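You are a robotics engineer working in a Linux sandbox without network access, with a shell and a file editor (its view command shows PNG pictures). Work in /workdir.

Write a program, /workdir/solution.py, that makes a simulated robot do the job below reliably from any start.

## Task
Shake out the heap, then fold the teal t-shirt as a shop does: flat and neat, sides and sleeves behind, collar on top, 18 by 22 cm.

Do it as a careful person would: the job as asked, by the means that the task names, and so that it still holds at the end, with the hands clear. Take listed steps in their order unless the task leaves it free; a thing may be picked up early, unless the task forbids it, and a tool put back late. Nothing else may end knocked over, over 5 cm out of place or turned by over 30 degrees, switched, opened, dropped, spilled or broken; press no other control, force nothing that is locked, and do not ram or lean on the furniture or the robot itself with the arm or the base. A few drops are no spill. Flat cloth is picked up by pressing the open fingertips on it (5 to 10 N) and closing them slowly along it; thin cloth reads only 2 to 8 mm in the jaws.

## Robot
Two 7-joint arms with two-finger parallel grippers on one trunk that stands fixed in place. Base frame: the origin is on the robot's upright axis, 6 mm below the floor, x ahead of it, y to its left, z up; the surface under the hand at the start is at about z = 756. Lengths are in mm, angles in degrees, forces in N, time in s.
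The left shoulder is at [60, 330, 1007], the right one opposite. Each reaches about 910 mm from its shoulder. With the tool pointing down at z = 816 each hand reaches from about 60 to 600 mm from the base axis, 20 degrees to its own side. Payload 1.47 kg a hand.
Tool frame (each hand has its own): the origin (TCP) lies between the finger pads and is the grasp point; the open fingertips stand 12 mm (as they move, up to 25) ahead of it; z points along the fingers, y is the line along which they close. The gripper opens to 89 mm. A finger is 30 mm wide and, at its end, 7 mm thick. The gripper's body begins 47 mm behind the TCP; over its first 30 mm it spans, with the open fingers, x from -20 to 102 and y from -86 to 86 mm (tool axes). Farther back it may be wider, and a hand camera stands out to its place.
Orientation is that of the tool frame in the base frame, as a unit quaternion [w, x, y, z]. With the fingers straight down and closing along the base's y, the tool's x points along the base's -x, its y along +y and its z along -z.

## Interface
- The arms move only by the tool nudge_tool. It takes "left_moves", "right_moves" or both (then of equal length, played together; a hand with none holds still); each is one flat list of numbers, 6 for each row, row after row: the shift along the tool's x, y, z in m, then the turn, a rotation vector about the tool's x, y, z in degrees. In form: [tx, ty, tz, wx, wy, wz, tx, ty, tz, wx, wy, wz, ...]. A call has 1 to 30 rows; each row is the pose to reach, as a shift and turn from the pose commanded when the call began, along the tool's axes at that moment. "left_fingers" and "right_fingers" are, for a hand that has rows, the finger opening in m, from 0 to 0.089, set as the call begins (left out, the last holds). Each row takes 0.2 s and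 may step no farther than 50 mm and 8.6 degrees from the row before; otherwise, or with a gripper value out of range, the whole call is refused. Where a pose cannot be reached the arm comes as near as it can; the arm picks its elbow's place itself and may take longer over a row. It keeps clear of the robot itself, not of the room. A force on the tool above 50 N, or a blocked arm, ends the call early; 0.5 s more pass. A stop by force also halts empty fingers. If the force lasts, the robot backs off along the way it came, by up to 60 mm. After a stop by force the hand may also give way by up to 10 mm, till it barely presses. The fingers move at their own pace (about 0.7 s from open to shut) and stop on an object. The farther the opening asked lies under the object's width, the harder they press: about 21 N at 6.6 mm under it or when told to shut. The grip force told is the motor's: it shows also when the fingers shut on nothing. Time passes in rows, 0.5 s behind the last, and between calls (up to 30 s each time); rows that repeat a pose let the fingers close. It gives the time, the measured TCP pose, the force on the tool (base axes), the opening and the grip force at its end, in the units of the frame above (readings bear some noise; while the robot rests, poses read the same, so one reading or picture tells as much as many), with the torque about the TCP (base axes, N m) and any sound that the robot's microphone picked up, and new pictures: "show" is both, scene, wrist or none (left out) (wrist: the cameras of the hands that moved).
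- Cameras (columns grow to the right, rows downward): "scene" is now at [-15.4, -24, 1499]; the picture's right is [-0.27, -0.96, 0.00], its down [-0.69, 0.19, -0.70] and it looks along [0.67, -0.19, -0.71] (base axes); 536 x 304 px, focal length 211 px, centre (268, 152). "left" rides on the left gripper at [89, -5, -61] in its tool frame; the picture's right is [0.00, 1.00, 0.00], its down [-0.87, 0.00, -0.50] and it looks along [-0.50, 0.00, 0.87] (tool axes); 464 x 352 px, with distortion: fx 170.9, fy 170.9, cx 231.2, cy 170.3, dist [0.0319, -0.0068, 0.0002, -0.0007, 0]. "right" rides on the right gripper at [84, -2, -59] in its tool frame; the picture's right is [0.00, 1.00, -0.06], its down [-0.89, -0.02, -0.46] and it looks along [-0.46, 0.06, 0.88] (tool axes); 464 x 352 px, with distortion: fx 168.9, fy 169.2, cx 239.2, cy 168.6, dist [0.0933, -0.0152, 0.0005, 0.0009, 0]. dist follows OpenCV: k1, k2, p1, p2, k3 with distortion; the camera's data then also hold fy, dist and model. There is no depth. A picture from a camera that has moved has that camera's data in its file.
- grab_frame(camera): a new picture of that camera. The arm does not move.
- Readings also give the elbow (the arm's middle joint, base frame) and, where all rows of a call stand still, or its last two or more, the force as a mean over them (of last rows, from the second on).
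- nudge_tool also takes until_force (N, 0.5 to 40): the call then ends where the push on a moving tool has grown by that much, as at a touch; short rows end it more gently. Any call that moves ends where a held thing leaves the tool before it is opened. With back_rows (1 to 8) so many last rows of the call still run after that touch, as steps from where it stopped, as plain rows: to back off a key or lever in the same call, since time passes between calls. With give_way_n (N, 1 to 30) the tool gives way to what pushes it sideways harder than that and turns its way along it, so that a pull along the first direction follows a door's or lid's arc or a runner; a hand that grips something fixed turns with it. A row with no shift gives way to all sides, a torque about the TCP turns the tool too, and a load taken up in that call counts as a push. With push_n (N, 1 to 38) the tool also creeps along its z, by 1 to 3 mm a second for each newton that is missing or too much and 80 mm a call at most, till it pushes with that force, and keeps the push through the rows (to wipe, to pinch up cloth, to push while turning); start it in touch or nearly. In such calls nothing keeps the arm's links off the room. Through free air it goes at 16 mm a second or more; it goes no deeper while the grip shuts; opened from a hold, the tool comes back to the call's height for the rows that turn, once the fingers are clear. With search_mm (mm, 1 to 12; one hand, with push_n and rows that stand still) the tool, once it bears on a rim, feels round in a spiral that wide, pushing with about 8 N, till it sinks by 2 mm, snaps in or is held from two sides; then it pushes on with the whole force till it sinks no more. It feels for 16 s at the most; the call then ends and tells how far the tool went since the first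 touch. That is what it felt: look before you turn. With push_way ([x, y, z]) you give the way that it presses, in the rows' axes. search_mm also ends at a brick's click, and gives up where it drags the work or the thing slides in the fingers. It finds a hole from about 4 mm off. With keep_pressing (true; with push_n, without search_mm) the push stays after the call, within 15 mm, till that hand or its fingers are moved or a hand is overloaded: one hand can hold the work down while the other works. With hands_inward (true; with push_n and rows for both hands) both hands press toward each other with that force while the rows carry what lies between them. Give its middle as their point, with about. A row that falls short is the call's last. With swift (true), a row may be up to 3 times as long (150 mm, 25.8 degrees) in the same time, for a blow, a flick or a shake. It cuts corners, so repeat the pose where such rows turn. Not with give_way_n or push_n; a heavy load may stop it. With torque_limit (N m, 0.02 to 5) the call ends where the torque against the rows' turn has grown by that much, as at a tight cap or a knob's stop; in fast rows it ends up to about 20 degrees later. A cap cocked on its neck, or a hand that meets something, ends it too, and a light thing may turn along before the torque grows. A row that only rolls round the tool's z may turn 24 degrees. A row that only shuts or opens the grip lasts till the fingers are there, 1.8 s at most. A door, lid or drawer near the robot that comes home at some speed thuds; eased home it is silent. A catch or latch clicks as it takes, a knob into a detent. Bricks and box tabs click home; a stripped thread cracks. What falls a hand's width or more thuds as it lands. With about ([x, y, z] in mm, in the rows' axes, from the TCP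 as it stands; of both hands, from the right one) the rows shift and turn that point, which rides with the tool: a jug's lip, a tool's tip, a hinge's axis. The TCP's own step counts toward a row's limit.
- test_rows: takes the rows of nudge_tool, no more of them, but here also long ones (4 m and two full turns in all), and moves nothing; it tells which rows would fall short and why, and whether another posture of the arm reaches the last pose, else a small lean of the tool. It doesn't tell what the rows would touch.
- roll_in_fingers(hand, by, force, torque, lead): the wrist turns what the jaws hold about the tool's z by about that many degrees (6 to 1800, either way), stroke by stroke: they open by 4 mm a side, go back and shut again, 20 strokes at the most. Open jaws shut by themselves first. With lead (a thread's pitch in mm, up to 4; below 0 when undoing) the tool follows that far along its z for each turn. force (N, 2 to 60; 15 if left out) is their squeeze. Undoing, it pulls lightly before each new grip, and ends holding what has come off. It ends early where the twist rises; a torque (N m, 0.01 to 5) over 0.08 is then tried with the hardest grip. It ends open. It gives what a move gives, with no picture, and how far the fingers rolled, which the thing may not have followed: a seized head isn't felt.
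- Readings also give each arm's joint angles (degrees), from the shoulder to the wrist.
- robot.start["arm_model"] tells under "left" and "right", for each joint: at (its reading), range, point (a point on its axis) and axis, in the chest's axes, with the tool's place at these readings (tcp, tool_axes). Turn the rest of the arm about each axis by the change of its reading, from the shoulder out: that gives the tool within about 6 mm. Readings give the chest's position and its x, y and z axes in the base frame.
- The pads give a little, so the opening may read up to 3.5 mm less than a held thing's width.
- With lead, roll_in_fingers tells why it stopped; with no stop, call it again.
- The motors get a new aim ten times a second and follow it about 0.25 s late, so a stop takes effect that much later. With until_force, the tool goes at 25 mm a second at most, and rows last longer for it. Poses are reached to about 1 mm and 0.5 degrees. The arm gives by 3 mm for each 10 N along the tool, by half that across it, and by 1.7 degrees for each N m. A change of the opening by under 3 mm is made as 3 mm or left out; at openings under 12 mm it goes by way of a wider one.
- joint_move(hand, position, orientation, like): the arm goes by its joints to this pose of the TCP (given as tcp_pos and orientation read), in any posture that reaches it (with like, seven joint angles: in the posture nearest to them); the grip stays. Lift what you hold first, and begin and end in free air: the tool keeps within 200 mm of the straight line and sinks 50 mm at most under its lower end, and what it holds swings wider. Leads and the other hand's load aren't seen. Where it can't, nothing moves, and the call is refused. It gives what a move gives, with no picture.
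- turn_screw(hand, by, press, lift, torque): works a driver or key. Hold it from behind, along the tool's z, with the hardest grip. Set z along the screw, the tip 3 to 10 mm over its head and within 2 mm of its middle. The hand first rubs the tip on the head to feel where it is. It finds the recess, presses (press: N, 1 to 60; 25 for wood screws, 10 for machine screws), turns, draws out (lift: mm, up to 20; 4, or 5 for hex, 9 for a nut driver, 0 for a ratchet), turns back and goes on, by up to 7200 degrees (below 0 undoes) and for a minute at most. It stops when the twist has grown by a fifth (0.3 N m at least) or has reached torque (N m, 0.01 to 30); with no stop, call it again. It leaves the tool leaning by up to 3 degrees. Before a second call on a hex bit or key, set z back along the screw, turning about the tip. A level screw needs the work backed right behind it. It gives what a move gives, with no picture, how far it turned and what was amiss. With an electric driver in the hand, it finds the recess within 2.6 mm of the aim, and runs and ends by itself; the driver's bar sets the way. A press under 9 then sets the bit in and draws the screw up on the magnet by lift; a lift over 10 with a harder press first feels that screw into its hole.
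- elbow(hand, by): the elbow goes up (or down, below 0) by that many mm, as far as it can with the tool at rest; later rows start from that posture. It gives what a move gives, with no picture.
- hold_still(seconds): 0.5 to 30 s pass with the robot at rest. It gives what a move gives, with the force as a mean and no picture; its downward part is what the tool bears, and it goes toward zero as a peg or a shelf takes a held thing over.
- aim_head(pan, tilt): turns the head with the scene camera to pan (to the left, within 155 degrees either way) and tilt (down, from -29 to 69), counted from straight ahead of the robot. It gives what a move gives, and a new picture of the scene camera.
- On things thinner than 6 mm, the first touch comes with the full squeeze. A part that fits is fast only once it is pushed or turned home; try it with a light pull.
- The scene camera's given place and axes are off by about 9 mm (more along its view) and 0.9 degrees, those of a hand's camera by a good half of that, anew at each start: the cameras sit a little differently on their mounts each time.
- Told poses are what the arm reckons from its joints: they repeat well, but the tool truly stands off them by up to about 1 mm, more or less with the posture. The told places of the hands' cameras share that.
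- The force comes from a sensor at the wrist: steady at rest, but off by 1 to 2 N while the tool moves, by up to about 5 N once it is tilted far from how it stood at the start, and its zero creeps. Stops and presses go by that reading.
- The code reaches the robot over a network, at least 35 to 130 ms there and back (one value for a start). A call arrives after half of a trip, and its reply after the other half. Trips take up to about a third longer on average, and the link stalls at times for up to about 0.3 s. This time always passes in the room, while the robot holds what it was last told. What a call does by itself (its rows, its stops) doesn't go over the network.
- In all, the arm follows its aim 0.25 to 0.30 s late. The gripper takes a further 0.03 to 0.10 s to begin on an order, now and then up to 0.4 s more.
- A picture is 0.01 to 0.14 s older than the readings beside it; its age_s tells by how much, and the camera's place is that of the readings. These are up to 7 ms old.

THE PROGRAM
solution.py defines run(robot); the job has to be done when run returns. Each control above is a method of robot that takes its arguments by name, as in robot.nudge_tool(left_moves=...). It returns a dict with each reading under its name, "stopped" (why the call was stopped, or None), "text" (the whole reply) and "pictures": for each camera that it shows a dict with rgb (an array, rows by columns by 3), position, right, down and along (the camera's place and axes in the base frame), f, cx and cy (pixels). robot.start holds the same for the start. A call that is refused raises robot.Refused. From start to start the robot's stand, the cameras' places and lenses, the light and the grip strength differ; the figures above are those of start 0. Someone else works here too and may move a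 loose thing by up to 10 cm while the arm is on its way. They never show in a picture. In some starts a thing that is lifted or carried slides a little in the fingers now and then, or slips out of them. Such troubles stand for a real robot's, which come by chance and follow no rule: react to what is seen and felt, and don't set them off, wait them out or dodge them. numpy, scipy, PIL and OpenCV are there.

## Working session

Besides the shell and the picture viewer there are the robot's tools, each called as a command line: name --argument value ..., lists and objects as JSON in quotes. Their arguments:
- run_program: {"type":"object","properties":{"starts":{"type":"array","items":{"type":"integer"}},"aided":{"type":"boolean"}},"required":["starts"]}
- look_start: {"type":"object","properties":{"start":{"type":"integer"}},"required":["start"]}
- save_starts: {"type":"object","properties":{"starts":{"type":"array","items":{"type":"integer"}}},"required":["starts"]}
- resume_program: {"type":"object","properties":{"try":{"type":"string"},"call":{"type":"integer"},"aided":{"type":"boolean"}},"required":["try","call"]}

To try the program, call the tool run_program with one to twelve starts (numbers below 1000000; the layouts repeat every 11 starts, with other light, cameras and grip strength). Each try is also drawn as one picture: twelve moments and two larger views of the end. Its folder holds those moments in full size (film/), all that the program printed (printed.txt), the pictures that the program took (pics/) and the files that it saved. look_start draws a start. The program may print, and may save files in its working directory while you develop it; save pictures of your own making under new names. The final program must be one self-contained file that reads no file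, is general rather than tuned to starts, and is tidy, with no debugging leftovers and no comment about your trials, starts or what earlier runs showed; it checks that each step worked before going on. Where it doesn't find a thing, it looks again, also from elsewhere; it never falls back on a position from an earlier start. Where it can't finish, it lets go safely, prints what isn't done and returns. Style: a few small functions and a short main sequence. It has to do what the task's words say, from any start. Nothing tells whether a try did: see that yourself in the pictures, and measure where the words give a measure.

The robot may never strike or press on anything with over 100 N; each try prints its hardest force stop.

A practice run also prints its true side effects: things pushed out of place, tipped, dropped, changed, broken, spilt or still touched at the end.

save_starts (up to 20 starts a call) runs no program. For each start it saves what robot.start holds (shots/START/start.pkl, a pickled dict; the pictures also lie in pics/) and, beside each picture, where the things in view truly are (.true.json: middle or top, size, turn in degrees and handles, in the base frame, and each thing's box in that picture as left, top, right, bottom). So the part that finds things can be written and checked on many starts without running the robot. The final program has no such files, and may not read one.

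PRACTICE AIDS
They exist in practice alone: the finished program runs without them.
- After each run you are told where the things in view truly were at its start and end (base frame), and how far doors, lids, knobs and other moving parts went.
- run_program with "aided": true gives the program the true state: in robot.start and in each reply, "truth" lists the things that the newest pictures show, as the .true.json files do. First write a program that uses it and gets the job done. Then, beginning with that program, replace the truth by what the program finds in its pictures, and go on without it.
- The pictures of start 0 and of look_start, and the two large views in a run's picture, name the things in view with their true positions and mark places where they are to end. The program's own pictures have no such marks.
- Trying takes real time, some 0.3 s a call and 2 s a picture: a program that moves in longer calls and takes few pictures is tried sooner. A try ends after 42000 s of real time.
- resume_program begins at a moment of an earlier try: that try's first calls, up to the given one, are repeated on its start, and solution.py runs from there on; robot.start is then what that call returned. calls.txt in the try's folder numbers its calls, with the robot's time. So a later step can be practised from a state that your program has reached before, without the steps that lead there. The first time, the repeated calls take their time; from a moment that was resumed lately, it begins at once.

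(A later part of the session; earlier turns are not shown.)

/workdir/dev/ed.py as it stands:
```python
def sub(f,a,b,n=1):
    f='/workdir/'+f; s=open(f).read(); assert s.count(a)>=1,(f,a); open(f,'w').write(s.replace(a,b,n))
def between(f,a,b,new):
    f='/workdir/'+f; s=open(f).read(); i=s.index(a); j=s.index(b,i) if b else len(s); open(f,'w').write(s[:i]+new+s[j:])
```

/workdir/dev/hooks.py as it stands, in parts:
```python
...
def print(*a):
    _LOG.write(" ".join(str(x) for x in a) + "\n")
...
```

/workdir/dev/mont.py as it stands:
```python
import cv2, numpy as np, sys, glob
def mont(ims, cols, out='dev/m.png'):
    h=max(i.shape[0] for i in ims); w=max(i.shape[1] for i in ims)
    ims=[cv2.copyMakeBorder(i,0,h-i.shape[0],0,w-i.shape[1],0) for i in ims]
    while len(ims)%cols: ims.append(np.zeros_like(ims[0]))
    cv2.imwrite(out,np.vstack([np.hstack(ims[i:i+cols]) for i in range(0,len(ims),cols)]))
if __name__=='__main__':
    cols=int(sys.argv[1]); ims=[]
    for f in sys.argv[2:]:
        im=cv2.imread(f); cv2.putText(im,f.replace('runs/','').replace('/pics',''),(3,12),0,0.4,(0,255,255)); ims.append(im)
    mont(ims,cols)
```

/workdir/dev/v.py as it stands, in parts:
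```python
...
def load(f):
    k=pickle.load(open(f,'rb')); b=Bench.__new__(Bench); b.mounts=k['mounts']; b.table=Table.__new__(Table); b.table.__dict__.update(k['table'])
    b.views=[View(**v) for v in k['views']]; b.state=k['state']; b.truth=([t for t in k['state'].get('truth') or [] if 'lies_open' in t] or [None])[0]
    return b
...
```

```bash
cd /workdir && cat > dev/sum.py <<'EOF'
import sys,re,glob
run=sys.argv[1]; sel=sys.argv[2:]
for d in sorted(glob.glob(f'/workdir/runs/{run}_start*'),key=lambda d:int(d.split('start')[1])):
    n=d.split('start')[1]
    if sel and n not in sel: continue
    out=[]
    for l in open(d+'/log.txt'):
        w=l.split()
        if not w: continue
        if w[0]=='KEEP':
            if not re.search('close|hanging|placed',w[1]):
                o=re.search(r'\[\((\S+),',l); out.append(f"{w[1].replace('_survey','')}@{float(w[3]):.0f}({o.group(1) if o else ''})")
        elif w[0]=='pinched': out.append('p'+'/'.join(x for x in re.findall(r' w (\S+)',l) if float(x)<25))
        elif w[0]=='taut': out.append('T'+w[1])
        elif w[0]=='down': out.append('D')
        elif w[0]=='folded': out.append('FOLD')
        elif w[0] in('Trying','Not'): out.append('!'+l.strip().split(':',1)[1].strip()[:48]+'!')
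        elif w[0] in('TIGHT','SHORT','STOPPED'): out.append(w[0]+':'+w[2][:14])
        elif w[0]=='>>': out.append('>>'+' '.join(w[2:9]))
        elif w[0]=='end': out.append('END '+re.sub(r'np.float64|array','',l[4:].strip())[:70])
    print(n+':',' '.join(out))
EOF
python3 dev/sum.py 007
```

```text
0: 01@11(0.17) p4.0 03_laid@26(0.39) p4.0 05_laid@49(0.38) p3.6/4.0 T544 D >>right hand out of reach, approached as SHORT:left SHORT:right 07@72(0.69) p3.2 p3.2/3.6 >>right hand out of reach, approached as SHORT:right >>right hand out of reach, approached as T368 >>right hand out of reach, approached as SHORT:left SHORT:right D >>right hand out of reach, approached as SHORT:right >>right hand out of reach, approached as SHORT:left SHORT:right >>right hand out of reach, approached as SHORT:left SHORT:right >>right hand out of reach, approached as SHORT:left SHORT:right >>right hand out of reach, approached as SHORT:left SHORT:right >>right hand out of reach, approached as SHORT:left SHORT:right 09@96(0.87) >>right hand out of reach, approached as SHORT:right p0.0 !the right hand holds no cloth! >>right hand out of reach, approached as SHORT:right 11@107(0.87) p2.9 TIGHT:6 >>right hand out of reach, approached as SHORT:right p2.9/0.0 !the right hand holds no cloth! >>right hand out of reach, approached as SHORT:right 12@122(0.88) p3.2 TIGHT:3 >>right hand out of reach, approached as SHORT:right p3.2/0.0 !the right hand holds no cloth! >>right hand out of reach, approached as SHORT:right 13@136(0.87) p3.2 TIGHT:2 >>right hand out of reach, approached as SHORT:right p3.2/0.0 !the right hand holds no cloth! >>right hand out of reach, approached as SHORT:right 14@150(0.87) !the shirt could not be spread flat! >>right hand out of reach, approached as SHORT:right >>right hand out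 of reach, approached as SHORT:left SHORT:right 15@155(0.87)
1: 01@13(0.2) p3.5 03_laid@29(0.42) p4.9/3.5 T477 D 05@55(0.66) p2.3 p2.3/3.5 >>right hand out of reach, approached as SHORT:right >>right hand out of reach, approached as T364 >>right hand out of reach, approached as SHORT:left SHORT:right D >>right hand out of reach, approached as SHORT:right 07@73(0.27) p5.2 09_laid@89(0.35) p4.3 >>right hand out of reach, approached as SHORT:right >>right hand out of reach, approached as SHORT:right 11_laid@106(0.1) !the corner isn't where it was seen! >>right hand out of reach, approached as SHORT:right >>right hand out of reach, approached as SHORT:left SHORT:right 13@118(0.18) >>right hand out of reach, approached as SHORT:right >>right hand out of reach, approached as SHORT:right p0.0 !the right hand holds no cloth! >>right hand out of reach, approached as SHORT:right >>right hand out of reach, approached as SHORT:left SHORT:right 15@126(0.18) >>right hand out of reach, approached as SHORT:right >>right hand out of reach, approached as SHORT:right p0.0 !the right hand holds no cloth! >>right hand out of reach, approached as SHORT:right >>right hand out of reach, approached as SHORT:left SHORT:right 17@134(0.18) >>right hand out of reach, approached as SHORT:right >>right hand out of reach, approached as SHORT:right p0.0 !the right hand holds no cloth! >>right hand out of reach, approached as SHORT:right >>right hand out of reach, approached as SHORT:left SHORT:right 19@143(0.18) >>right hand out of reach, approached as SHORT:right >>right hand out of reach, approached as SHORT:right p0.0 !the right hand holds no cloth! >>right hand out of reach, approached as SHORT:right >>right hand out of reach, approached as SHORT:left SHORT:right 21@150(0.18) !the shirt could not be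 spread flat! >>right hand out of reach, approached as SHORT:right >>right hand out of reach, approached as SHORT:left SHORT:right 22@154(0.18)
2: 01@12(0.2) p3.6 03_laid@28(0.39) p4.3/3.6 T486 >>left hand out of reach, approached as SHORT:left D >>left hand out of reach, approached as SHORT:left >>left hand out of reach, approached as SHORT:left SHORT:right >>left hand out of reach, approached as SHORT:left SHORT:right >>left hand out of reach, approached as SHORT:left SHORT:right >>left hand out of reach, approached as SHORT:left SHORT:right >>left hand out of reach, approached as SHORT:left SHORT:right 05@52(0.67) p2.4 p2.4/3.2 T336 D >>left hand out of reach, approached as SHORT:left >>left hand out of reach, approached as SHORT:left SHORT:right >>left hand out of reach, approached as SHORT:left SHORT:right >>left hand out of reach, approached as SHORT:left SHORT:right >>left hand out of reach, approached as SHORT:left SHORT:right >>left hand out of reach, approached as SHORT:left SHORT:right 07@77(0.8) p4.1 09_laid@94(0.38) p3.6/4.1 T491 >>left hand out of reach, approached as SHORT:left D >>left hand out of reach, approached as SHORT:left >>left hand out of reach, approached as SHORT:left SHORT:right 11@117(0.62) p2.4 p2.4/3.2 >>right hand out of reach, approached as SHORT:left SHORT:right >>right hand out of reach, approached as T276 >>right hand out of reach, approached as SHORT:left SHORT:right D >>right hand out of reach, approached as SHORT:right >>right hand out of reach, approached as SHORT:right 13@140(0.26) p3.2 >>right hand out of reach, approached as SHORT:right >>right hand out of reach, approached as SHORT:right >>right hand out of reach, approached as SHORT:right 15_laid@152(0.11) !the corner isn't where it was seen! >>right hand out of reach, approached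 as SHORT:right >>right hand out of reach, approached as SHORT:left SHORT:right 17@160(0.17) !the shirt could not be spread flat! >>right hand out of reach, approached as SHORT:left SHORT:right 18@164(0.17)
3: 01@13(0.2) p4.4 03_laid@34(0.38) p3.7/4.4 T535 D >>right hand out of reach, approached as SHORT:right 05@55(0.66) p2.2 p2.2/3.3 >>right hand out of reach, approached as SHORT:left SHORT:right >>right hand out of reach, approached as T317 >>right hand out of reach, approached as SHORT:left SHORT:right D >>right hand out of reach, approached as SHORT:right >>right hand out of reach, approached as SHORT:left SHORT:right 07@73(0.26) p3.3 >>right hand out of reach, approached as SHORT:right >>right hand out of reach, approached as SHORT:right >>right hand out of reach, approached as SHORT:right 09_laid@87(0.11) >>left hand out of reach, approached as SHORT:left !the corner isn't where it was seen! >>right hand out of reach, approached as SHORT:right >>right hand out of reach, approached as SHORT:left SHORT:right 11@99(0.13) >>right hand out of reach, approached as SHORT:right >>right hand out of reach, approached as SHORT:right p0.0 !the right hand holds no cloth! >>right hand out of reach, approached as SHORT:left SHORT:right 13@108(0.13) >>right hand out of reach, approached as SHORT:right >>right hand out of reach, approached as SHORT:right p0.0 !the right hand holds no cloth! >>right hand out of reach, approached as SHORT:right >>right hand out of reach, approached as SHORT:left SHORT:right 15@116(0.13) >>right hand out of reach, approached as SHORT:right >>right hand out of reach, approached as SHORT:right p0.0 !the right hand holds no cloth! >>right hand out of reach, approached as SHORT:right >>right hand out of reach, approached as SHORT:left SHORT:right 17@125(0.13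) >>right hand out of reach, approached as SHORT:right >>right hand out of reach, approached as SHORT:right p0.0 !the right hand holds no cloth! >>right hand out of reach, approached as SHORT:right >>right hand out of reach, approached as SHORT:left SHORT:right 19@133(0.13) >>right hand out of reach, approached as SHORT:right >>right hand out of reach, approached as SHORT:right p0.0 !the right hand holds no cloth! >>right hand out of reach, approached as SHORT:right >>right hand out of reach, approached as SHORT:left SHORT:right 21@142(0.13) p8.1 23_laid@157(0.31) >>right hand out of reach, approached as SHORT:right >>right hand out of reach, approached as SHORT:right p0.0 !the right hand holds no cloth! >>right hand out of reach, approached as SHORT:right !the shirt could not be spread flat! >>right hand out of reach, approached as SHORT:right 25@175(0.33)
4: 01@12(0.2) p3.6 03_laid@29(0.39) p7.1/3.6 T505 D >>left hand out of reach, approached as SHORT:left >>left hand out of reach, approached as SHORT:left SHORT:right >>left hand out of reach, approached as SHORT:left SHORT:right >>left hand out of reach, approached as SHORT:left SHORT:right >>left hand out of reach, approached as SHORT:left SHORT:right >>left hand out of reach, approached as SHORT:left SHORT:right 05@58(0.43) >>left hand out of reach, approached as SHORT:left SHORT:right p4.4 >>left hand out of reach, approached as SHORT:left SHORT:right >>right hand out of reach, approached as SHORT:right >>right hand out of reach, approached as SHORT:right 07_laid@67(0.1) !the corner isn't where it was seen! >>right hand out of reach, approached as SHORT:right >>right hand out of reach, approached as SHORT:left SHORT:right 09@76(0.23) >>right hand out of reach, approached as SHORT:right >>right hand out of reach, approached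 as SHORT:right p0.0 !the right hand holds no cloth! >>right hand out of reach, approached as SHORT:left SHORT:right 11@84(0.23) >>right hand out of reach, approached as SHORT:right >>right hand out of reach, approached as SHORT:right p0.0 !the right hand holds no cloth! >>right hand out of reach, approached as SHORT:right >>right hand out of reach, approached as SHORT:left SHORT:right 13@92(0.23) >>right hand out of reach, approached as SHORT:right >>right hand out of reach, approached as SHORT:right p0.0 !the right hand holds no cloth! >>right hand out of reach, approached as SHORT:right >>right hand out of reach, approached as SHORT:left SHORT:right 15@101(0.23) >>right hand out of reach, approached as SHORT:right >>right hand out of reach, approached as SHORT:right p0.0 !the right hand holds no cloth! >>right hand out of reach, approached as SHORT:right >>right hand out of reach, approached as SHORT:left SHORT:right 17@109(0.23) >>right hand out of reach, approached as SHORT:right >>right hand out of reach, approached as SHORT:right p0.0 !the right hand holds no cloth! >>right hand out of reach, approached as SHORT:right >>right hand out of reach, approached as SHORT:left SHORT:right 19@116(0.23) >>right hand out of reach, approached as SHORT:right >>right hand out of reach, approached as SHORT:right p0.0 !the right hand holds no cloth! >>right hand out of reach, approached as SHORT:right >>right hand out of reach, approached as SHORT:left SHORT:right 21@124(0.23) >>right hand out of reach, approached as SHORT:right >>right hand out of reach, approached as SHORT:right p0.0 !the right hand holds no cloth! >>right hand out of reach, approached as SHORT:right !the shirt could not be spread flat! >>right hand out of reach, approached as SHORT:right >>right hand out of reach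, approached as SHORT:left SHORT:right 23@135(0.23)
5: 01@14(0.2) p4.0 03_laid@29(0.4) p4.8/4.0 T473 D >>right hand out of reach, approached as SHORT:left SHORT:right >>right hand out of reach, approached as SHORT:left SHORT:right >>right hand out of reach, approached as SHORT:left SHORT:right >>right hand out of reach, approached as SHORT:left SHORT:right >>right hand out of reach, approached as SHORT:left SHORT:right 05@58(0.69) >>left hand out of reach, approached as SHORT:left p0.0 !the left hand holds no cloth! >>left hand out of reach, approached as SHORT:left >>left hand out of reach, approached as SHORT:left SHORT:right 06@71(0.69) >>left hand out of reach, approached as SHORT:left SHORT:right p0.0 !the left hand holds no cloth! >>left hand out of reach, approached as SHORT:left >>left hand out of reach, approached as SHORT:left SHORT:right 07@83(0.69) >>left hand out of reach, approached as SHORT:left SHORT:right p0.0 !the left hand holds no cloth! >>left hand out of reach, approached as SHORT:left >>left hand out of reach, approached as SHORT:left SHORT:right 08@94(0.69) >>left hand out of reach, approached as SHORT:left SHORT:right p0.0 !the left hand holds no cloth! >>left hand out of reach, approached as SHORT:left 09@104(0.69) >>left hand out of reach, approached as SHORT:left SHORT:right p0.0 !the left hand holds no cloth! >>left hand out of reach, approached as SHORT:left >>left hand out of reach, approached as SHORT:left SHORT:right 10@114(0.69) >>left hand out of reach, approached as SHORT:left SHORT:right p0.0 !the left hand holds no cloth! >>left hand out of reach, approached as SHORT:left >>left hand out of reach, approached as SHORT:left SHORT:right 11@124(0.69) >>left hand out of reach, approached as SHORT:left SHORT:right p0.0 !the left hand holds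 no cloth! >>left hand out of reach, approached as SHORT:left >>left hand out of reach, approached as SHORT:left SHORT:right 12@134(0.69) >>left hand out of reach, approached as SHORT:left SHORT:right p0.0 !the left hand holds no cloth! >>left hand out of reach, approached as SHORT:left !the shirt could not be spread flat! >>left hand out of reach, approached as SHORT:left >>left hand out of reach, approached as SHORT:left SHORT:right 13@146(0.69)
6: 01@13(0.2) p4.5 03_laid@32(0.4) p3.9/4.5 T475 D >>right hand out of reach, approached as SHORT:left SHORT:right 05@53(0.69) p3.9 07_laid@72(0.39) >>left hand out of reach, approached as SHORT:left p0.0 !the left hand holds no cloth! >>left hand out of reach, approached as SHORT:left >>left hand out of reach, approached as SHORT:left SHORT:right 09@85(0.41) p4.5 >>left hand out of reach, approached as SHORT:left >>left hand out of reach, approached as SHORT:left >>left hand out of reach, approached as SHORT:left 11_laid@95(0.12) !the corner isn't where it was seen! >>left hand out of reach, approached as SHORT:left >>left hand out of reach, approached as SHORT:left SHORT:right 13@104(0.21) p6.3 15_laid@121(0.28) >>left hand out of reach, approached as SHORT:left p0.0 !the left hand holds no cloth! >>left hand out of reach, approached as SHORT:left 17@134(0.3) p3.9 19_laid@149(0.36) >>left hand out of reach, approached as SHORT:left p0.0/3.6 !the left hand holds no cloth! >>left hand out of reach, approached as SHORT:left 21@159(0.37) !the shirt could not be spread flat! >>left hand out of reach, approached as SHORT:left SHORT:right 22@166(0.37)
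7: 01@12(0.2) p3.7 SHORT:right 03_laid@29(0.41) p3.2/3.7 T478 D 05@51(0.63) p3.2 p3.2/3.7 >>left hand out of reach, approached as >>right hand out of reach, approached as SHORT:left SHORT:right >>left hand out of reach, approached as >>right hand out of reach, approached as T326 >>left hand out of reach, approached as >>right hand out of reach, approached as SHORT:left SHORT:right D >>left hand out of reach, approached as >>right hand out of reach, approached as SHORT:left SHORT:right >>left hand out of reach, approached as >>right hand out of reach, approached as SHORT:left SHORT:right >>left hand out of reach, approached as >>right hand out of reach, approached as SHORT:left SHORT:right >>left hand out of reach, approached as >>right hand out of reach, approached as SHORT:left SHORT:right >>left hand out of reach, approached as >>right hand out of reach, approached as SHORT:left SHORT:right >>left hand out of reach, approached as >>right hand out of reach, approached as SHORT:left SHORT:right 07@72(0.39) >>right hand out of reach, approached as SHORT:right p0.0 !the right hand holds no cloth! >>right hand out of reach, approached as SHORT:right 09@82(0.39) >>right hand out of reach, approached as SHORT:right p0.0 !the right hand holds no cloth! >>right hand out of reach, approached as SHORT:right 11@92(0.39) >>right hand out of reach, approached as SHORT:right p0.0 !the right hand holds no cloth! >>right hand out of reach, approached as SHORT:right 13@104(0.39) p4.4 >>right hand out of reach, approached as SHORT:right >>right hand out of reach, approached as SHORT:right >>right hand out of reach, approached as SHORT:right 15_laid@117(0.1) >>left hand out of reach, approached as SHORT:left !the corner isn't where it was seen! >>right hand out of reach, approached as SHORT:right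 >>right hand out of reach, approached as SHORT:left SHORT:right 17@127(0.15) >>left hand out of reach, approached as SHORT:left >>left hand out of reach, approached as SHORT:left p0.0 !the left hand holds no cloth! >>left hand out of reach, approached as SHORT:left 19@139(0.15) >>left hand out of reach, approached as SHORT:left p0.0 !the left hand holds no cloth! >>left hand out of reach, approached as SHORT:left 21@151(0.15) !the shirt could not be spread flat! >>right hand out of reach, approached as SHORT:right >>left hand out of reach, approached as >>right hand out of reach, approached as SHORT:left SHORT:right 22@157(0.15)
8: 01@12(0.2) p4.5 03_laid@32(0.41) p3.5/4.5 T482 D >>left hand out of reach, approached as SHORT:left >>left hand out of reach, approached as SHORT:left SHORT:right >>left hand out of reach, approached as SHORT:left SHORT:right >>left hand out of reach, approached as SHORT:left SHORT:right >>left hand out of reach, approached as SHORT:left SHORT:right >>left hand out of reach, approached as SHORT:left SHORT:right 05@60(0.67) >>left hand out of reach, approached as SHORT:left p3.8 07_laid@74(0.37) p3.8/4.5 >>right hand out of reach, approached as SHORT:left SHORT:right >>right hand out of reach, approached as T477 >>right hand out of reach, approached as SHORT:left SHORT:right D >>right hand out of reach, approached as SHORT:right 09@90(0.29) p3.5 11_laid@108(0.4) >>right hand out of reach, approached as SHORT:right p3.5/0.0 !the right hand holds no cloth! >>right hand out of reach, approached as SHORT:right 13@118(0.42) p3.5 15_laid@134(0.4) >>right hand out of reach, approached as SHORT:right p3.5/0.0 !the right hand holds no cloth! >>right hand out of reach, approached as SHORT:right 17@144(0.41) p3.8 19_laid@160(0.38) >>right hand out of reach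, approached as SHORT:right p3.8/0.0 !the right hand holds no cloth! >>right hand out of reach, approached as SHORT:right 21@171(0.39) !the shirt could not be spread flat! >>right hand out of reach, approached as SHORT:left SHORT:right 22@178(0.39)
9: 01@12(0.2) p4.8 03_laid@32(0.39) p3.3/4.8 T477 D 05@57(0.68) p3.3 p3.3/2.4 >>right hand out of reach, approached as SHORT:right >>right hand out of reach, approached as T341 >>right hand out of reach, approached as SHORT:left SHORT:right D >>right hand out of reach, approached as SHORT:right 07@76(0.29) p4.0 09_laid@92(0.43) p3.5/4.8 >>right hand out of reach, approached as SHORT:right >>right hand out of reach, approached as T504 >>right hand out of reach, approached as SHORT:left SHORT:right D >>right hand out of reach, approached as SHORT:right 11@116(0.26) p3.3 13_laid@133(0.37) >>right hand out of reach, approached as SHORT:right p3.3/0.0 !the right hand holds no cloth! >>right hand out of reach, approached as SHORT:right 15@144(0.38) p3.5 17_laid@161(0.38) >>right hand out of reach, approached as SHORT:right p3.5/0.0 !the right hand holds no cloth! >>right hand out of reach, approached as SHORT:right 19@170(0.4) !the shirt could not be spread flat! >>right hand out of reach, approached as SHORT:left SHORT:right 20@176(0.4)
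10: 01@12(0.2) p3.5 03_laid@28(0.43) p3.5/3.5 T471 D >>left hand out of reach, approached as SHORT:left >>left hand out of reach, approached as SHORT:left SHORT:right >>left hand out of reach, approached as SHORT:left SHORT:right >>left hand out of reach, approached as SHORT:left SHORT:right >>left hand out of reach, approached as SHORT:left SHORT:right >>left hand out of reach, approached as SHORT:left SHORT:right 05@54(0.62) p2.5 p2.5/3.2 >>right hand out of reach, approached as SHORT:right >>right hand out of reach, approached as T338 >>right hand out of reach, approached as SHORT:left SHORT:right D >>right hand out of reach, approached as SHORT:right >>right hand out of reach, approached as SHORT:left SHORT:right 07@73(0.3) p3.2 >>right hand out of reach, approached as SHORT:right >>right hand out of reach, approached as SHORT:right >>right hand out of reach, approached as SHORT:right 09_laid@86(0.1) !the corner isn't where it was seen! >>right hand out of reach, approached as SHORT:right >>right hand out of reach, approached as SHORT:left SHORT:right 11@96(0.17) p4.0 13_laid@112(0.38) p3.5/4.5 >>right hand out of reach, approached as SHORT:right >>right hand out of reach, approached as T360 >>right hand out of reach, approached as SHORT:left SHORT:right >>right hand out of reach, approached as SHORT:right >>right hand out of reach, approached as SHORT:right 15_laid@133(0.09) !the corner isn't where it was seen! >>right hand out of reach, approached as SHORT:right >>right hand out of reach, approached as SHORT:left SHORT:right 17@142(0.19) >>right hand out of reach, approached as SHORT:right >>right hand out of reach, approached as SHORT:right p0.0 !the right hand holds no cloth! >>right hand out of reach, approached as SHORT:right >>right hand out of reach, approached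 as SHORT:left SHORT:right 19@151(0.19) !the shirt could not be spread flat! >>right hand out of reach, approached as SHORT:right >>right hand out of reach, approached as SHORT:left SHORT:right 20@156(0.19)
11: 01@12(0.17) p4.0 03_laid@27(0.42) p4.0 05_laid@51(0.43) p3.6/4.8 T533 D 07@74(0.67) p2.3 p2.3/3.2 >>right hand out of reach, approached as SHORT:left SHORT:right >>right hand out of reach, approached as T337 >>right hand out of reach, approached as SHORT:left SHORT:right D >>right hand out of reach, approached as SHORT:right >>right hand out of reach, approached as SHORT:left SHORT:right >>right hand out of reach, approached as SHORT:left SHORT:right >>right hand out of reach, approached as SHORT:left SHORT:right >>right hand out of reach, approached as SHORT:left SHORT:right >>right hand out of reach, approached as SHORT:left SHORT:right 09@101(0.89) p7.2 >>right hand out of reach, approached as SHORT:right >>right hand out of reach, approached as SHORT:right >>right hand out of reach, approached as SHORT:right 11_laid@112(0.12) >>left hand out of reach, approached as SHORT:left !the corner isn't where it was seen! >>right hand out of reach, approached as SHORT:right >>right hand out of reach, approached as SHORT:left SHORT:right 13@123(0.18) >>right hand out of reach, approached as SHORT:right >>right hand out of reach, approached as SHORT:right p0.0 !the right hand holds no cloth! >>right hand out of reach, approached as SHORT:right >>right hand out of reach, approached as SHORT:left SHORT:right 15@132(0.18) >>right hand out of reach, approached as SHORT:right >>right hand out of reach, approached as SHORT:right p0.0 !the right hand holds no cloth! >>right hand out of reach, approached as SHORT:right >>right hand out of reach, approached as SHORT:left SHORT:right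 17@140(0.18) >>right hand out of reach, approached as SHORT:right >>right hand out of reach, approached as SHORT:right p0.0 !the right hand holds no cloth! >>right hand out of reach, approached as SHORT:right >>right hand out of reach, approached as SHORT:left SHORT:right 19@147(0.18) >>right hand out of reach, approached as SHORT:right >>right hand out of reach, approached as SHORT:right p0.0 !the right hand holds no cloth! >>right hand out of reach, approached as SHORT:right >>right hand out of reach, approached as SHORT:left SHORT:right 21@155(0.18) !the shirt could not be spread flat! >>right hand out of reach, approached as SHORT:right >>right hand out of reach, approached as SHORT:left SHORT:right 22@159(0.18)
```

```bash
cd /workdir && PYTHONPATH=dev python3 - <<'EOF'
from ed import *
sub('dev/sum.py',"        elif w[0]=='>>': out.append('>>'+' '.join(w[2:9]))\n","")
sub('dev/sum.py',"out.append(w[0]+':'+w[2][:14])","out.append(w[0][:2]+':'+w[2][:1 if w[0]=='SHORT' else 14])")
sub('dev/sum.py',"print(n+':',' '.join(out))","print(n+':',' '.join(o for i,o in enumerate(out) if i==0 or o not in out[max(0,i-2):i] or o[0]!='S')[:600])")
EOF
for s in 1 2 5 7; do echo == $s; grep -E "^(down|SHORT|taut|   >>)" runs/007_start$s/log.txt | sed 's/ F \[[^]]*\]//g; s/  */ /g' | head -7 | cut -c1-260; done; python3 - <<'EOF'
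import pickle,glob
for s in [1,5,9]:
  for f in sorted(glob.glob(f'/workdir/runs/007_start{s}/k0[1-6]*.pkl')):
    st=pickle.load(open(f,'rb'))['state']; print(f[-22:],[round(x) for x in st['left_joint angles']],[round(x) for x in st['right_joint angles']])
EOF
```

```text
== 1
taut 477 t 43.1 r 555 | l [543, 170, 1145, -95, 0, 0] w 4.9 | r [493, -304, 1144, 50, 0, 0] w 3.5
down t 48.0 r 638 | l [364, 186, 799, -96, 22, -32] w 4.9 | r [312, -284, 792, 51, 28, 27] w 3.5
 >> 65.4 right hand out of reach, approached as far as the arm can: row 5 (row 5: joint 6 at its end (1 is at the shoulder); short by 56.0 mm and 8.0 degrees)
SHORT 65.4 right [-32. -13. -46. -8. 0. -0.] [ 500. -234. 1162. 51. 0. -0.] [-149.0, -23.6, 147.8, 64.6, -167.7, -94.9, 138.9]
 >> 66.6 right hand out of reach, approached as far as the arm can: row 1 (row 1: joint 5, 6 at its end (1 is at the shoulder); short by 26.0 mm and 4.0 degrees)
taut 364 t 66.6 r 812 | l [537, 109, 1161, -65, 0, 0] w 2.3 | r [470, -247, 1118, 44, 0, 0] w 3.5
 >> 67.5 right hand out of reach, approached as far as the arm can: row 1 (row 1: joint 5, 6 at its end (1 is at the shoulder); short by 60.0 mm and 5.0 degrees)
== 2
taut 486 t 39.5 r 491 | l [478, 310, 1142, -81, 0, 0] w 4.3 | r [537, -173, 1142, 58, 0, 0] w 3.6
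 >> 43.2 left hand out of reach, approached as far as the arm can: row 9 (row 9: joint 4 at its end (1 is at the shoulder); short by 34.0 mm and 0.0 degrees)
SHORT 43.2 left [27. 4. 21. -0. -0. -0.] [300. 284. 797. -81. 28. -27.] [31.6, -68.3, -101.9, 181.0, -88.7, 30.6, -58.0]
down t 43.2 r 547 | l [327, 287, 818, -81, 28, -27] w 4.3 | r [358, -195, 789, 58, 21, 33] w 3.6
 >> 45.1 left hand out of reach, approached as far as the arm can: row 1 (row 1: joint 4 at its end (1 is at the shoulder); short by 44.0 mm and 0.0 degrees)
SHORT 45.1 left [ 21. -20. -34. -0. -0. -0.] [306. 308. 852. -81. 28. -27.] [30.8, -71.1, -102.7, 180.9, -89.4, 33.6, -58.4]
 >> 47.0 left hand out of reach, approached as far as the arm can: row 1 (row 1: joint 4 at its end (1 is at the shoulder); short by 100.0 mm and 0.0 degrees)
== 5
taut 473 t 45.2 r 575 | l [514, 255, 1136, -100, 0, 0] w 4.3 | r [538, -218, 1137, 71, 0, 0] w 4.0
down t 50.5 r 650 | l [333, 244, 794, -100, 27, -28] w 4.3 | r [356, -225, 788, 71, 23, 31] w 4.0
 >> 54.2 right hand out of reach, approached as far as the arm can: row 1 (row 1: the arm would meet the robot's body; short by 94.0 mm and 0.0 degrees)
SHORT 54.2 left [-163. 98. -241. -100. 5. -28.] [ 476. 168. 1157. 0. 22. 0.] [4.6, -27.6, -31.6, 160.7, -140.3, -37.4, 23.5]
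SHORT 54.2 right [-137. -116. -334. 71. 1. 31.] [ 476. -132. 1157. 0. 22. 0.] [-1.9, -28.5, 10.3, 175.9, 86.4, 31.1, -139.9]
 >> 55.2 right hand out of reach, approached as far as the arm can: row 1 (row 1: the arm would meet the robot's body; short by 94.0 mm and 0.0 degrees)
SHORT 55.2 left [-298. 211. -239. -100. 5. -29.] [ 612. 55. 1157. 0. 22. 0.] [4.6, -27.6, -31.5, 160.5, -140.4, -37.6, 23.7]
== 7
SHORT 28.9 right [-5. -5. -6. -1. -1. -0.] [ 492. -249. 800. 60. 0. 0.] [24.5, 11.2, -14.0, 135.7, 4.0, 34.3, -52.2]
taut 478 t 40.2 r 499 | l [484, 291, 1139, -75, 0, 0] w 3.2 | r [526, -185, 1140, 48, 0, 0] w 3.7
down t 44.9 r 582 | l [304, 270, 794, -75, 27, -28] w 3.2 | r [346, -196, 789, 48, 22, 32] w 3.7
 >> 60.5 left hand out of reach, approached as far as the arm can: row 4 (row 4: joint 3, 5, 6 at its end (1 is at the shoulder); short by 12.0 mm and 2.0 degrees)
 >> 60.5 right hand out of reach, approached as far as the arm can: row 4 (row 4: joint 6, 7 at its end (1 is at the shoulder); short by 23.0 mm and 3.0 degrees)
SHORT 60.5 left [ 19. -31. -95. -12. -0. -2.] [ 491. 213. 1169. -56. 0. 0.] [-160.4, -35.9, 174.6, 49.1, -174.9, -94.8, 127.8]
SHORT 60.5 right [ -56. -31. -102. -14. 0. -0.] [ 519. -106. 1169. 61. 0. -0.] [171.1, -39.5, -110.2, 67.9, 142.7, -95.0, -175.1]
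_start1/k01_survey.pkl [25, -14, 10, 106, -10, 70, 37] [55, -29, -25, 115, -24, 73, 34]
7_start1/k02_close.pkl [12, -31, -19, 124, -10, 86, 10] [48, 11, -59, 106, 11, 68, -8]
07_start1/k03_laid.pkl [12, -31, -19, 123, -10, 86, 10] [90, -22, -97, 143, -35, 39, -39]
7_start1/k04_close.pkl [36, -14, 1, 129, 0, 66, 0] [90, -22, -97, 143, -35, 39, -39]
_start1/k05_survey.pkl [-59, -50, 57, 103, 42, 84, -1] [-103, -40, 69, 81, -131, -90, 158]
start1/k06_hanging.pkl [-107, -31, 102, 64, 32, 106, -59] [-157, -23, 161, 63, -173, -95, 142]
_start5/k01_survey.pkl [40, -21, -11, 114, -16, 68, 32] [26, -18, 4, 110, -10, 68, 32]
7_start5/k02_close.pkl [28, -34, -30, 123, -16, 88, 17] [27, 6, -1, 108, 0, 66, 0]
07_start5/k03_laid.pkl [28, -34, -30, 123, -16, 88, 17] [-1, 12, 7, 134, -2, 35, -52]
7_start5/k04_close.pkl [44, 6, -24, 108, 3, 66, -2] [0, 12, 7, 134, -2, 35, -52]
_start5/k05_survey.pkl [5, -28, -32, 160, -140, -38, 24] [-2, -28, 10, 176, 86, 31, -140]
_start5/k06_survey.pkl [62, 33, -81, 62, -144, -95, 175] [-69, -23, 67, 91, 21, 98, 0]
_start9/k01_survey.pkl [23, -21, 10, 113, -9, 69, 35] [36, -27, -8, 118, -15, 70, 31]
7_start9/k02_close.pkl [12, -31, -19, 124, -10, 86, 10] [40, -3, -16, 119, -1, 65, 1]
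07_start9/k03_laid.pkl [12, -30, -19, 123, -9, 86, 10] [18, 2, -18, 148, 2, 31, -62]
7_start9/k04_close.pkl [30, 3, -6, 111, 0, 65, -1] [18, 2, -18, 148, 2, 31, -62]
_start9/k05_survey.pkl [82, -26, -35, 112, -32, 76, 52] [-90, -30, 77, 82, -147, -82, 173]
start9/k06_hanging.pkl [64, 11, -48, 72, 9, 100, -49] [-154, -23, 166, 63, -175, -95, 153]
```

```bash
cd /workdir
python3 dev/v.py 5 -s 2.0 -b 180,800,-340,340 '007_start0/k0[79]_survey.pkl' '007_start1/k05_survey.pkl' '007_start2/k0[57]_survey.pkl' '007_start2/k11_survey.pkl' '007_start[3-9]/k05_survey.pkl' '007_start10/k05_survey.pkl' '007_start11/k0[79]_survey.pkl' | head
```

```text
(no output)
```

View /workdir/dev/m.png

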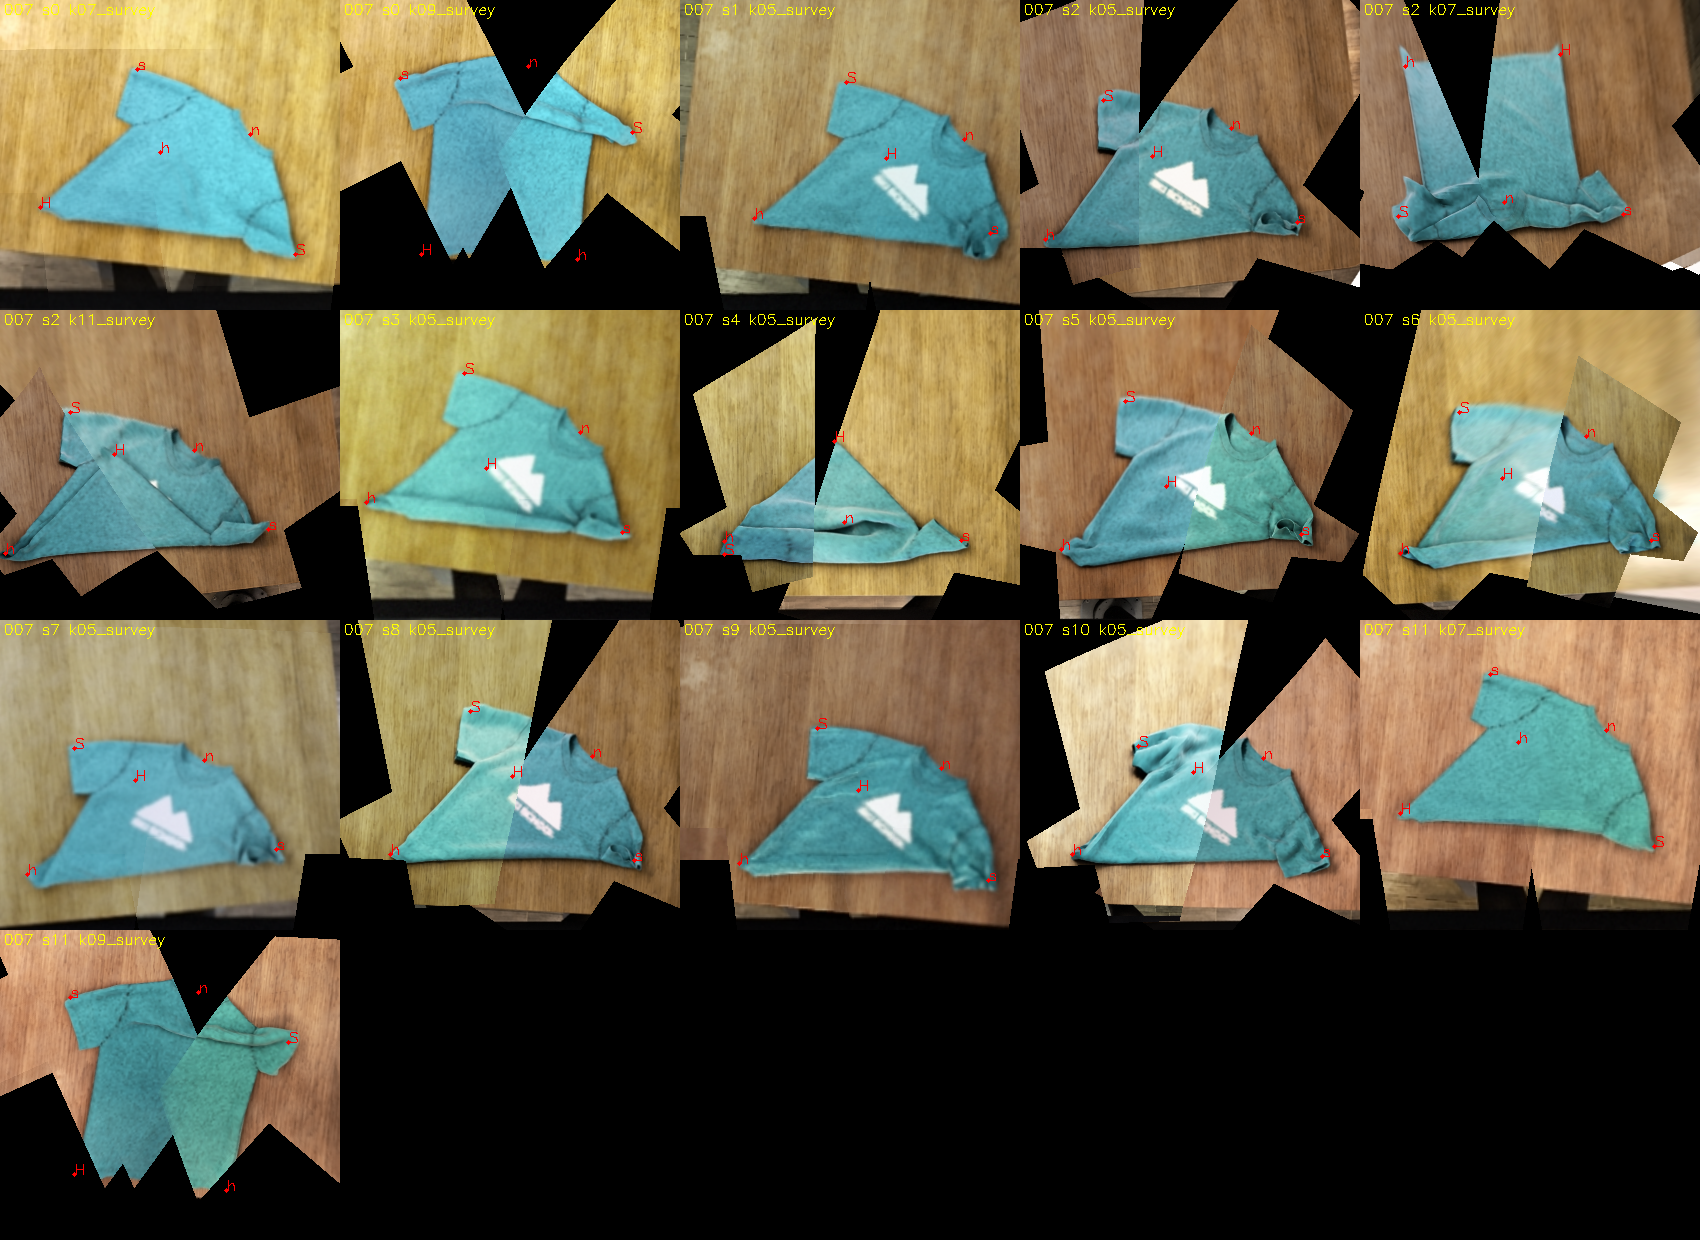

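```bash
cd /workdir && python3 dev/v.py 4 -s 0.6 -b 250,480,-350,-100 '007_start[2568]/k05_survey.pkl' '007_start10/k05_survey.pkl' '007_start2/k11_survey.pkl' '007_start11/k07_survey.pkl' && cp dev/m.png /tmp/a.png && python3 dev/v.py 4 -s 0.6 -b 430,660,-230,20 '007_start[25]/k02_close.pkl' '007_start[79]/k02_close.pkl' && python3 -c "
import cv2,numpy as np
a=cv2.imread('/tmp/a.png');b=cv2.imread('/workdir/dev/m.png');cv2.imwrite('/workdir/dev/m.png',np.vstack([a,b[:,:a.shape[1]]]))"; grep -h -m1 ^pinched runs/007_start[2579]/log.txt | cut -c1-170
```

```text
pinched   t 19.4 r 82 | l [381, 411, 1090, 14, 0, 0] w 88.8 F [-0.3, -0.1, -0.2] | r [674, -208, 779, -79, 0, 0] w 3.6 F [-0.7, -0.4, 6.1]
pinched   t 21.3 r 92 | l [380, 409, 1091, 14, 0, 0] w 88.8 F [-0.4, -0.3, 0.1] | r [561, -94, 774, 96, 0, 0] w 4.0 F [-0.9, -0.7, 6.7]
pinched   t 21.1 r 109 | l [381, 410, 1088, 14, 0, 0] w 88.8 F [-0.1, 0.3, 0.3] | r [660, -224, 775, -80, 0, 0] w 3.7 F [-1.4, -0.3, 6.2]
pinched   t 22.8 r 154 | l [380, 410, 1089, 14, 0, 0] w 88.9 F [0.0, 0.0, -0.2] | r [524, -145, 774, 91, 0, 0] w 4.8 F [-0.5, -0.6, 5.2]
```

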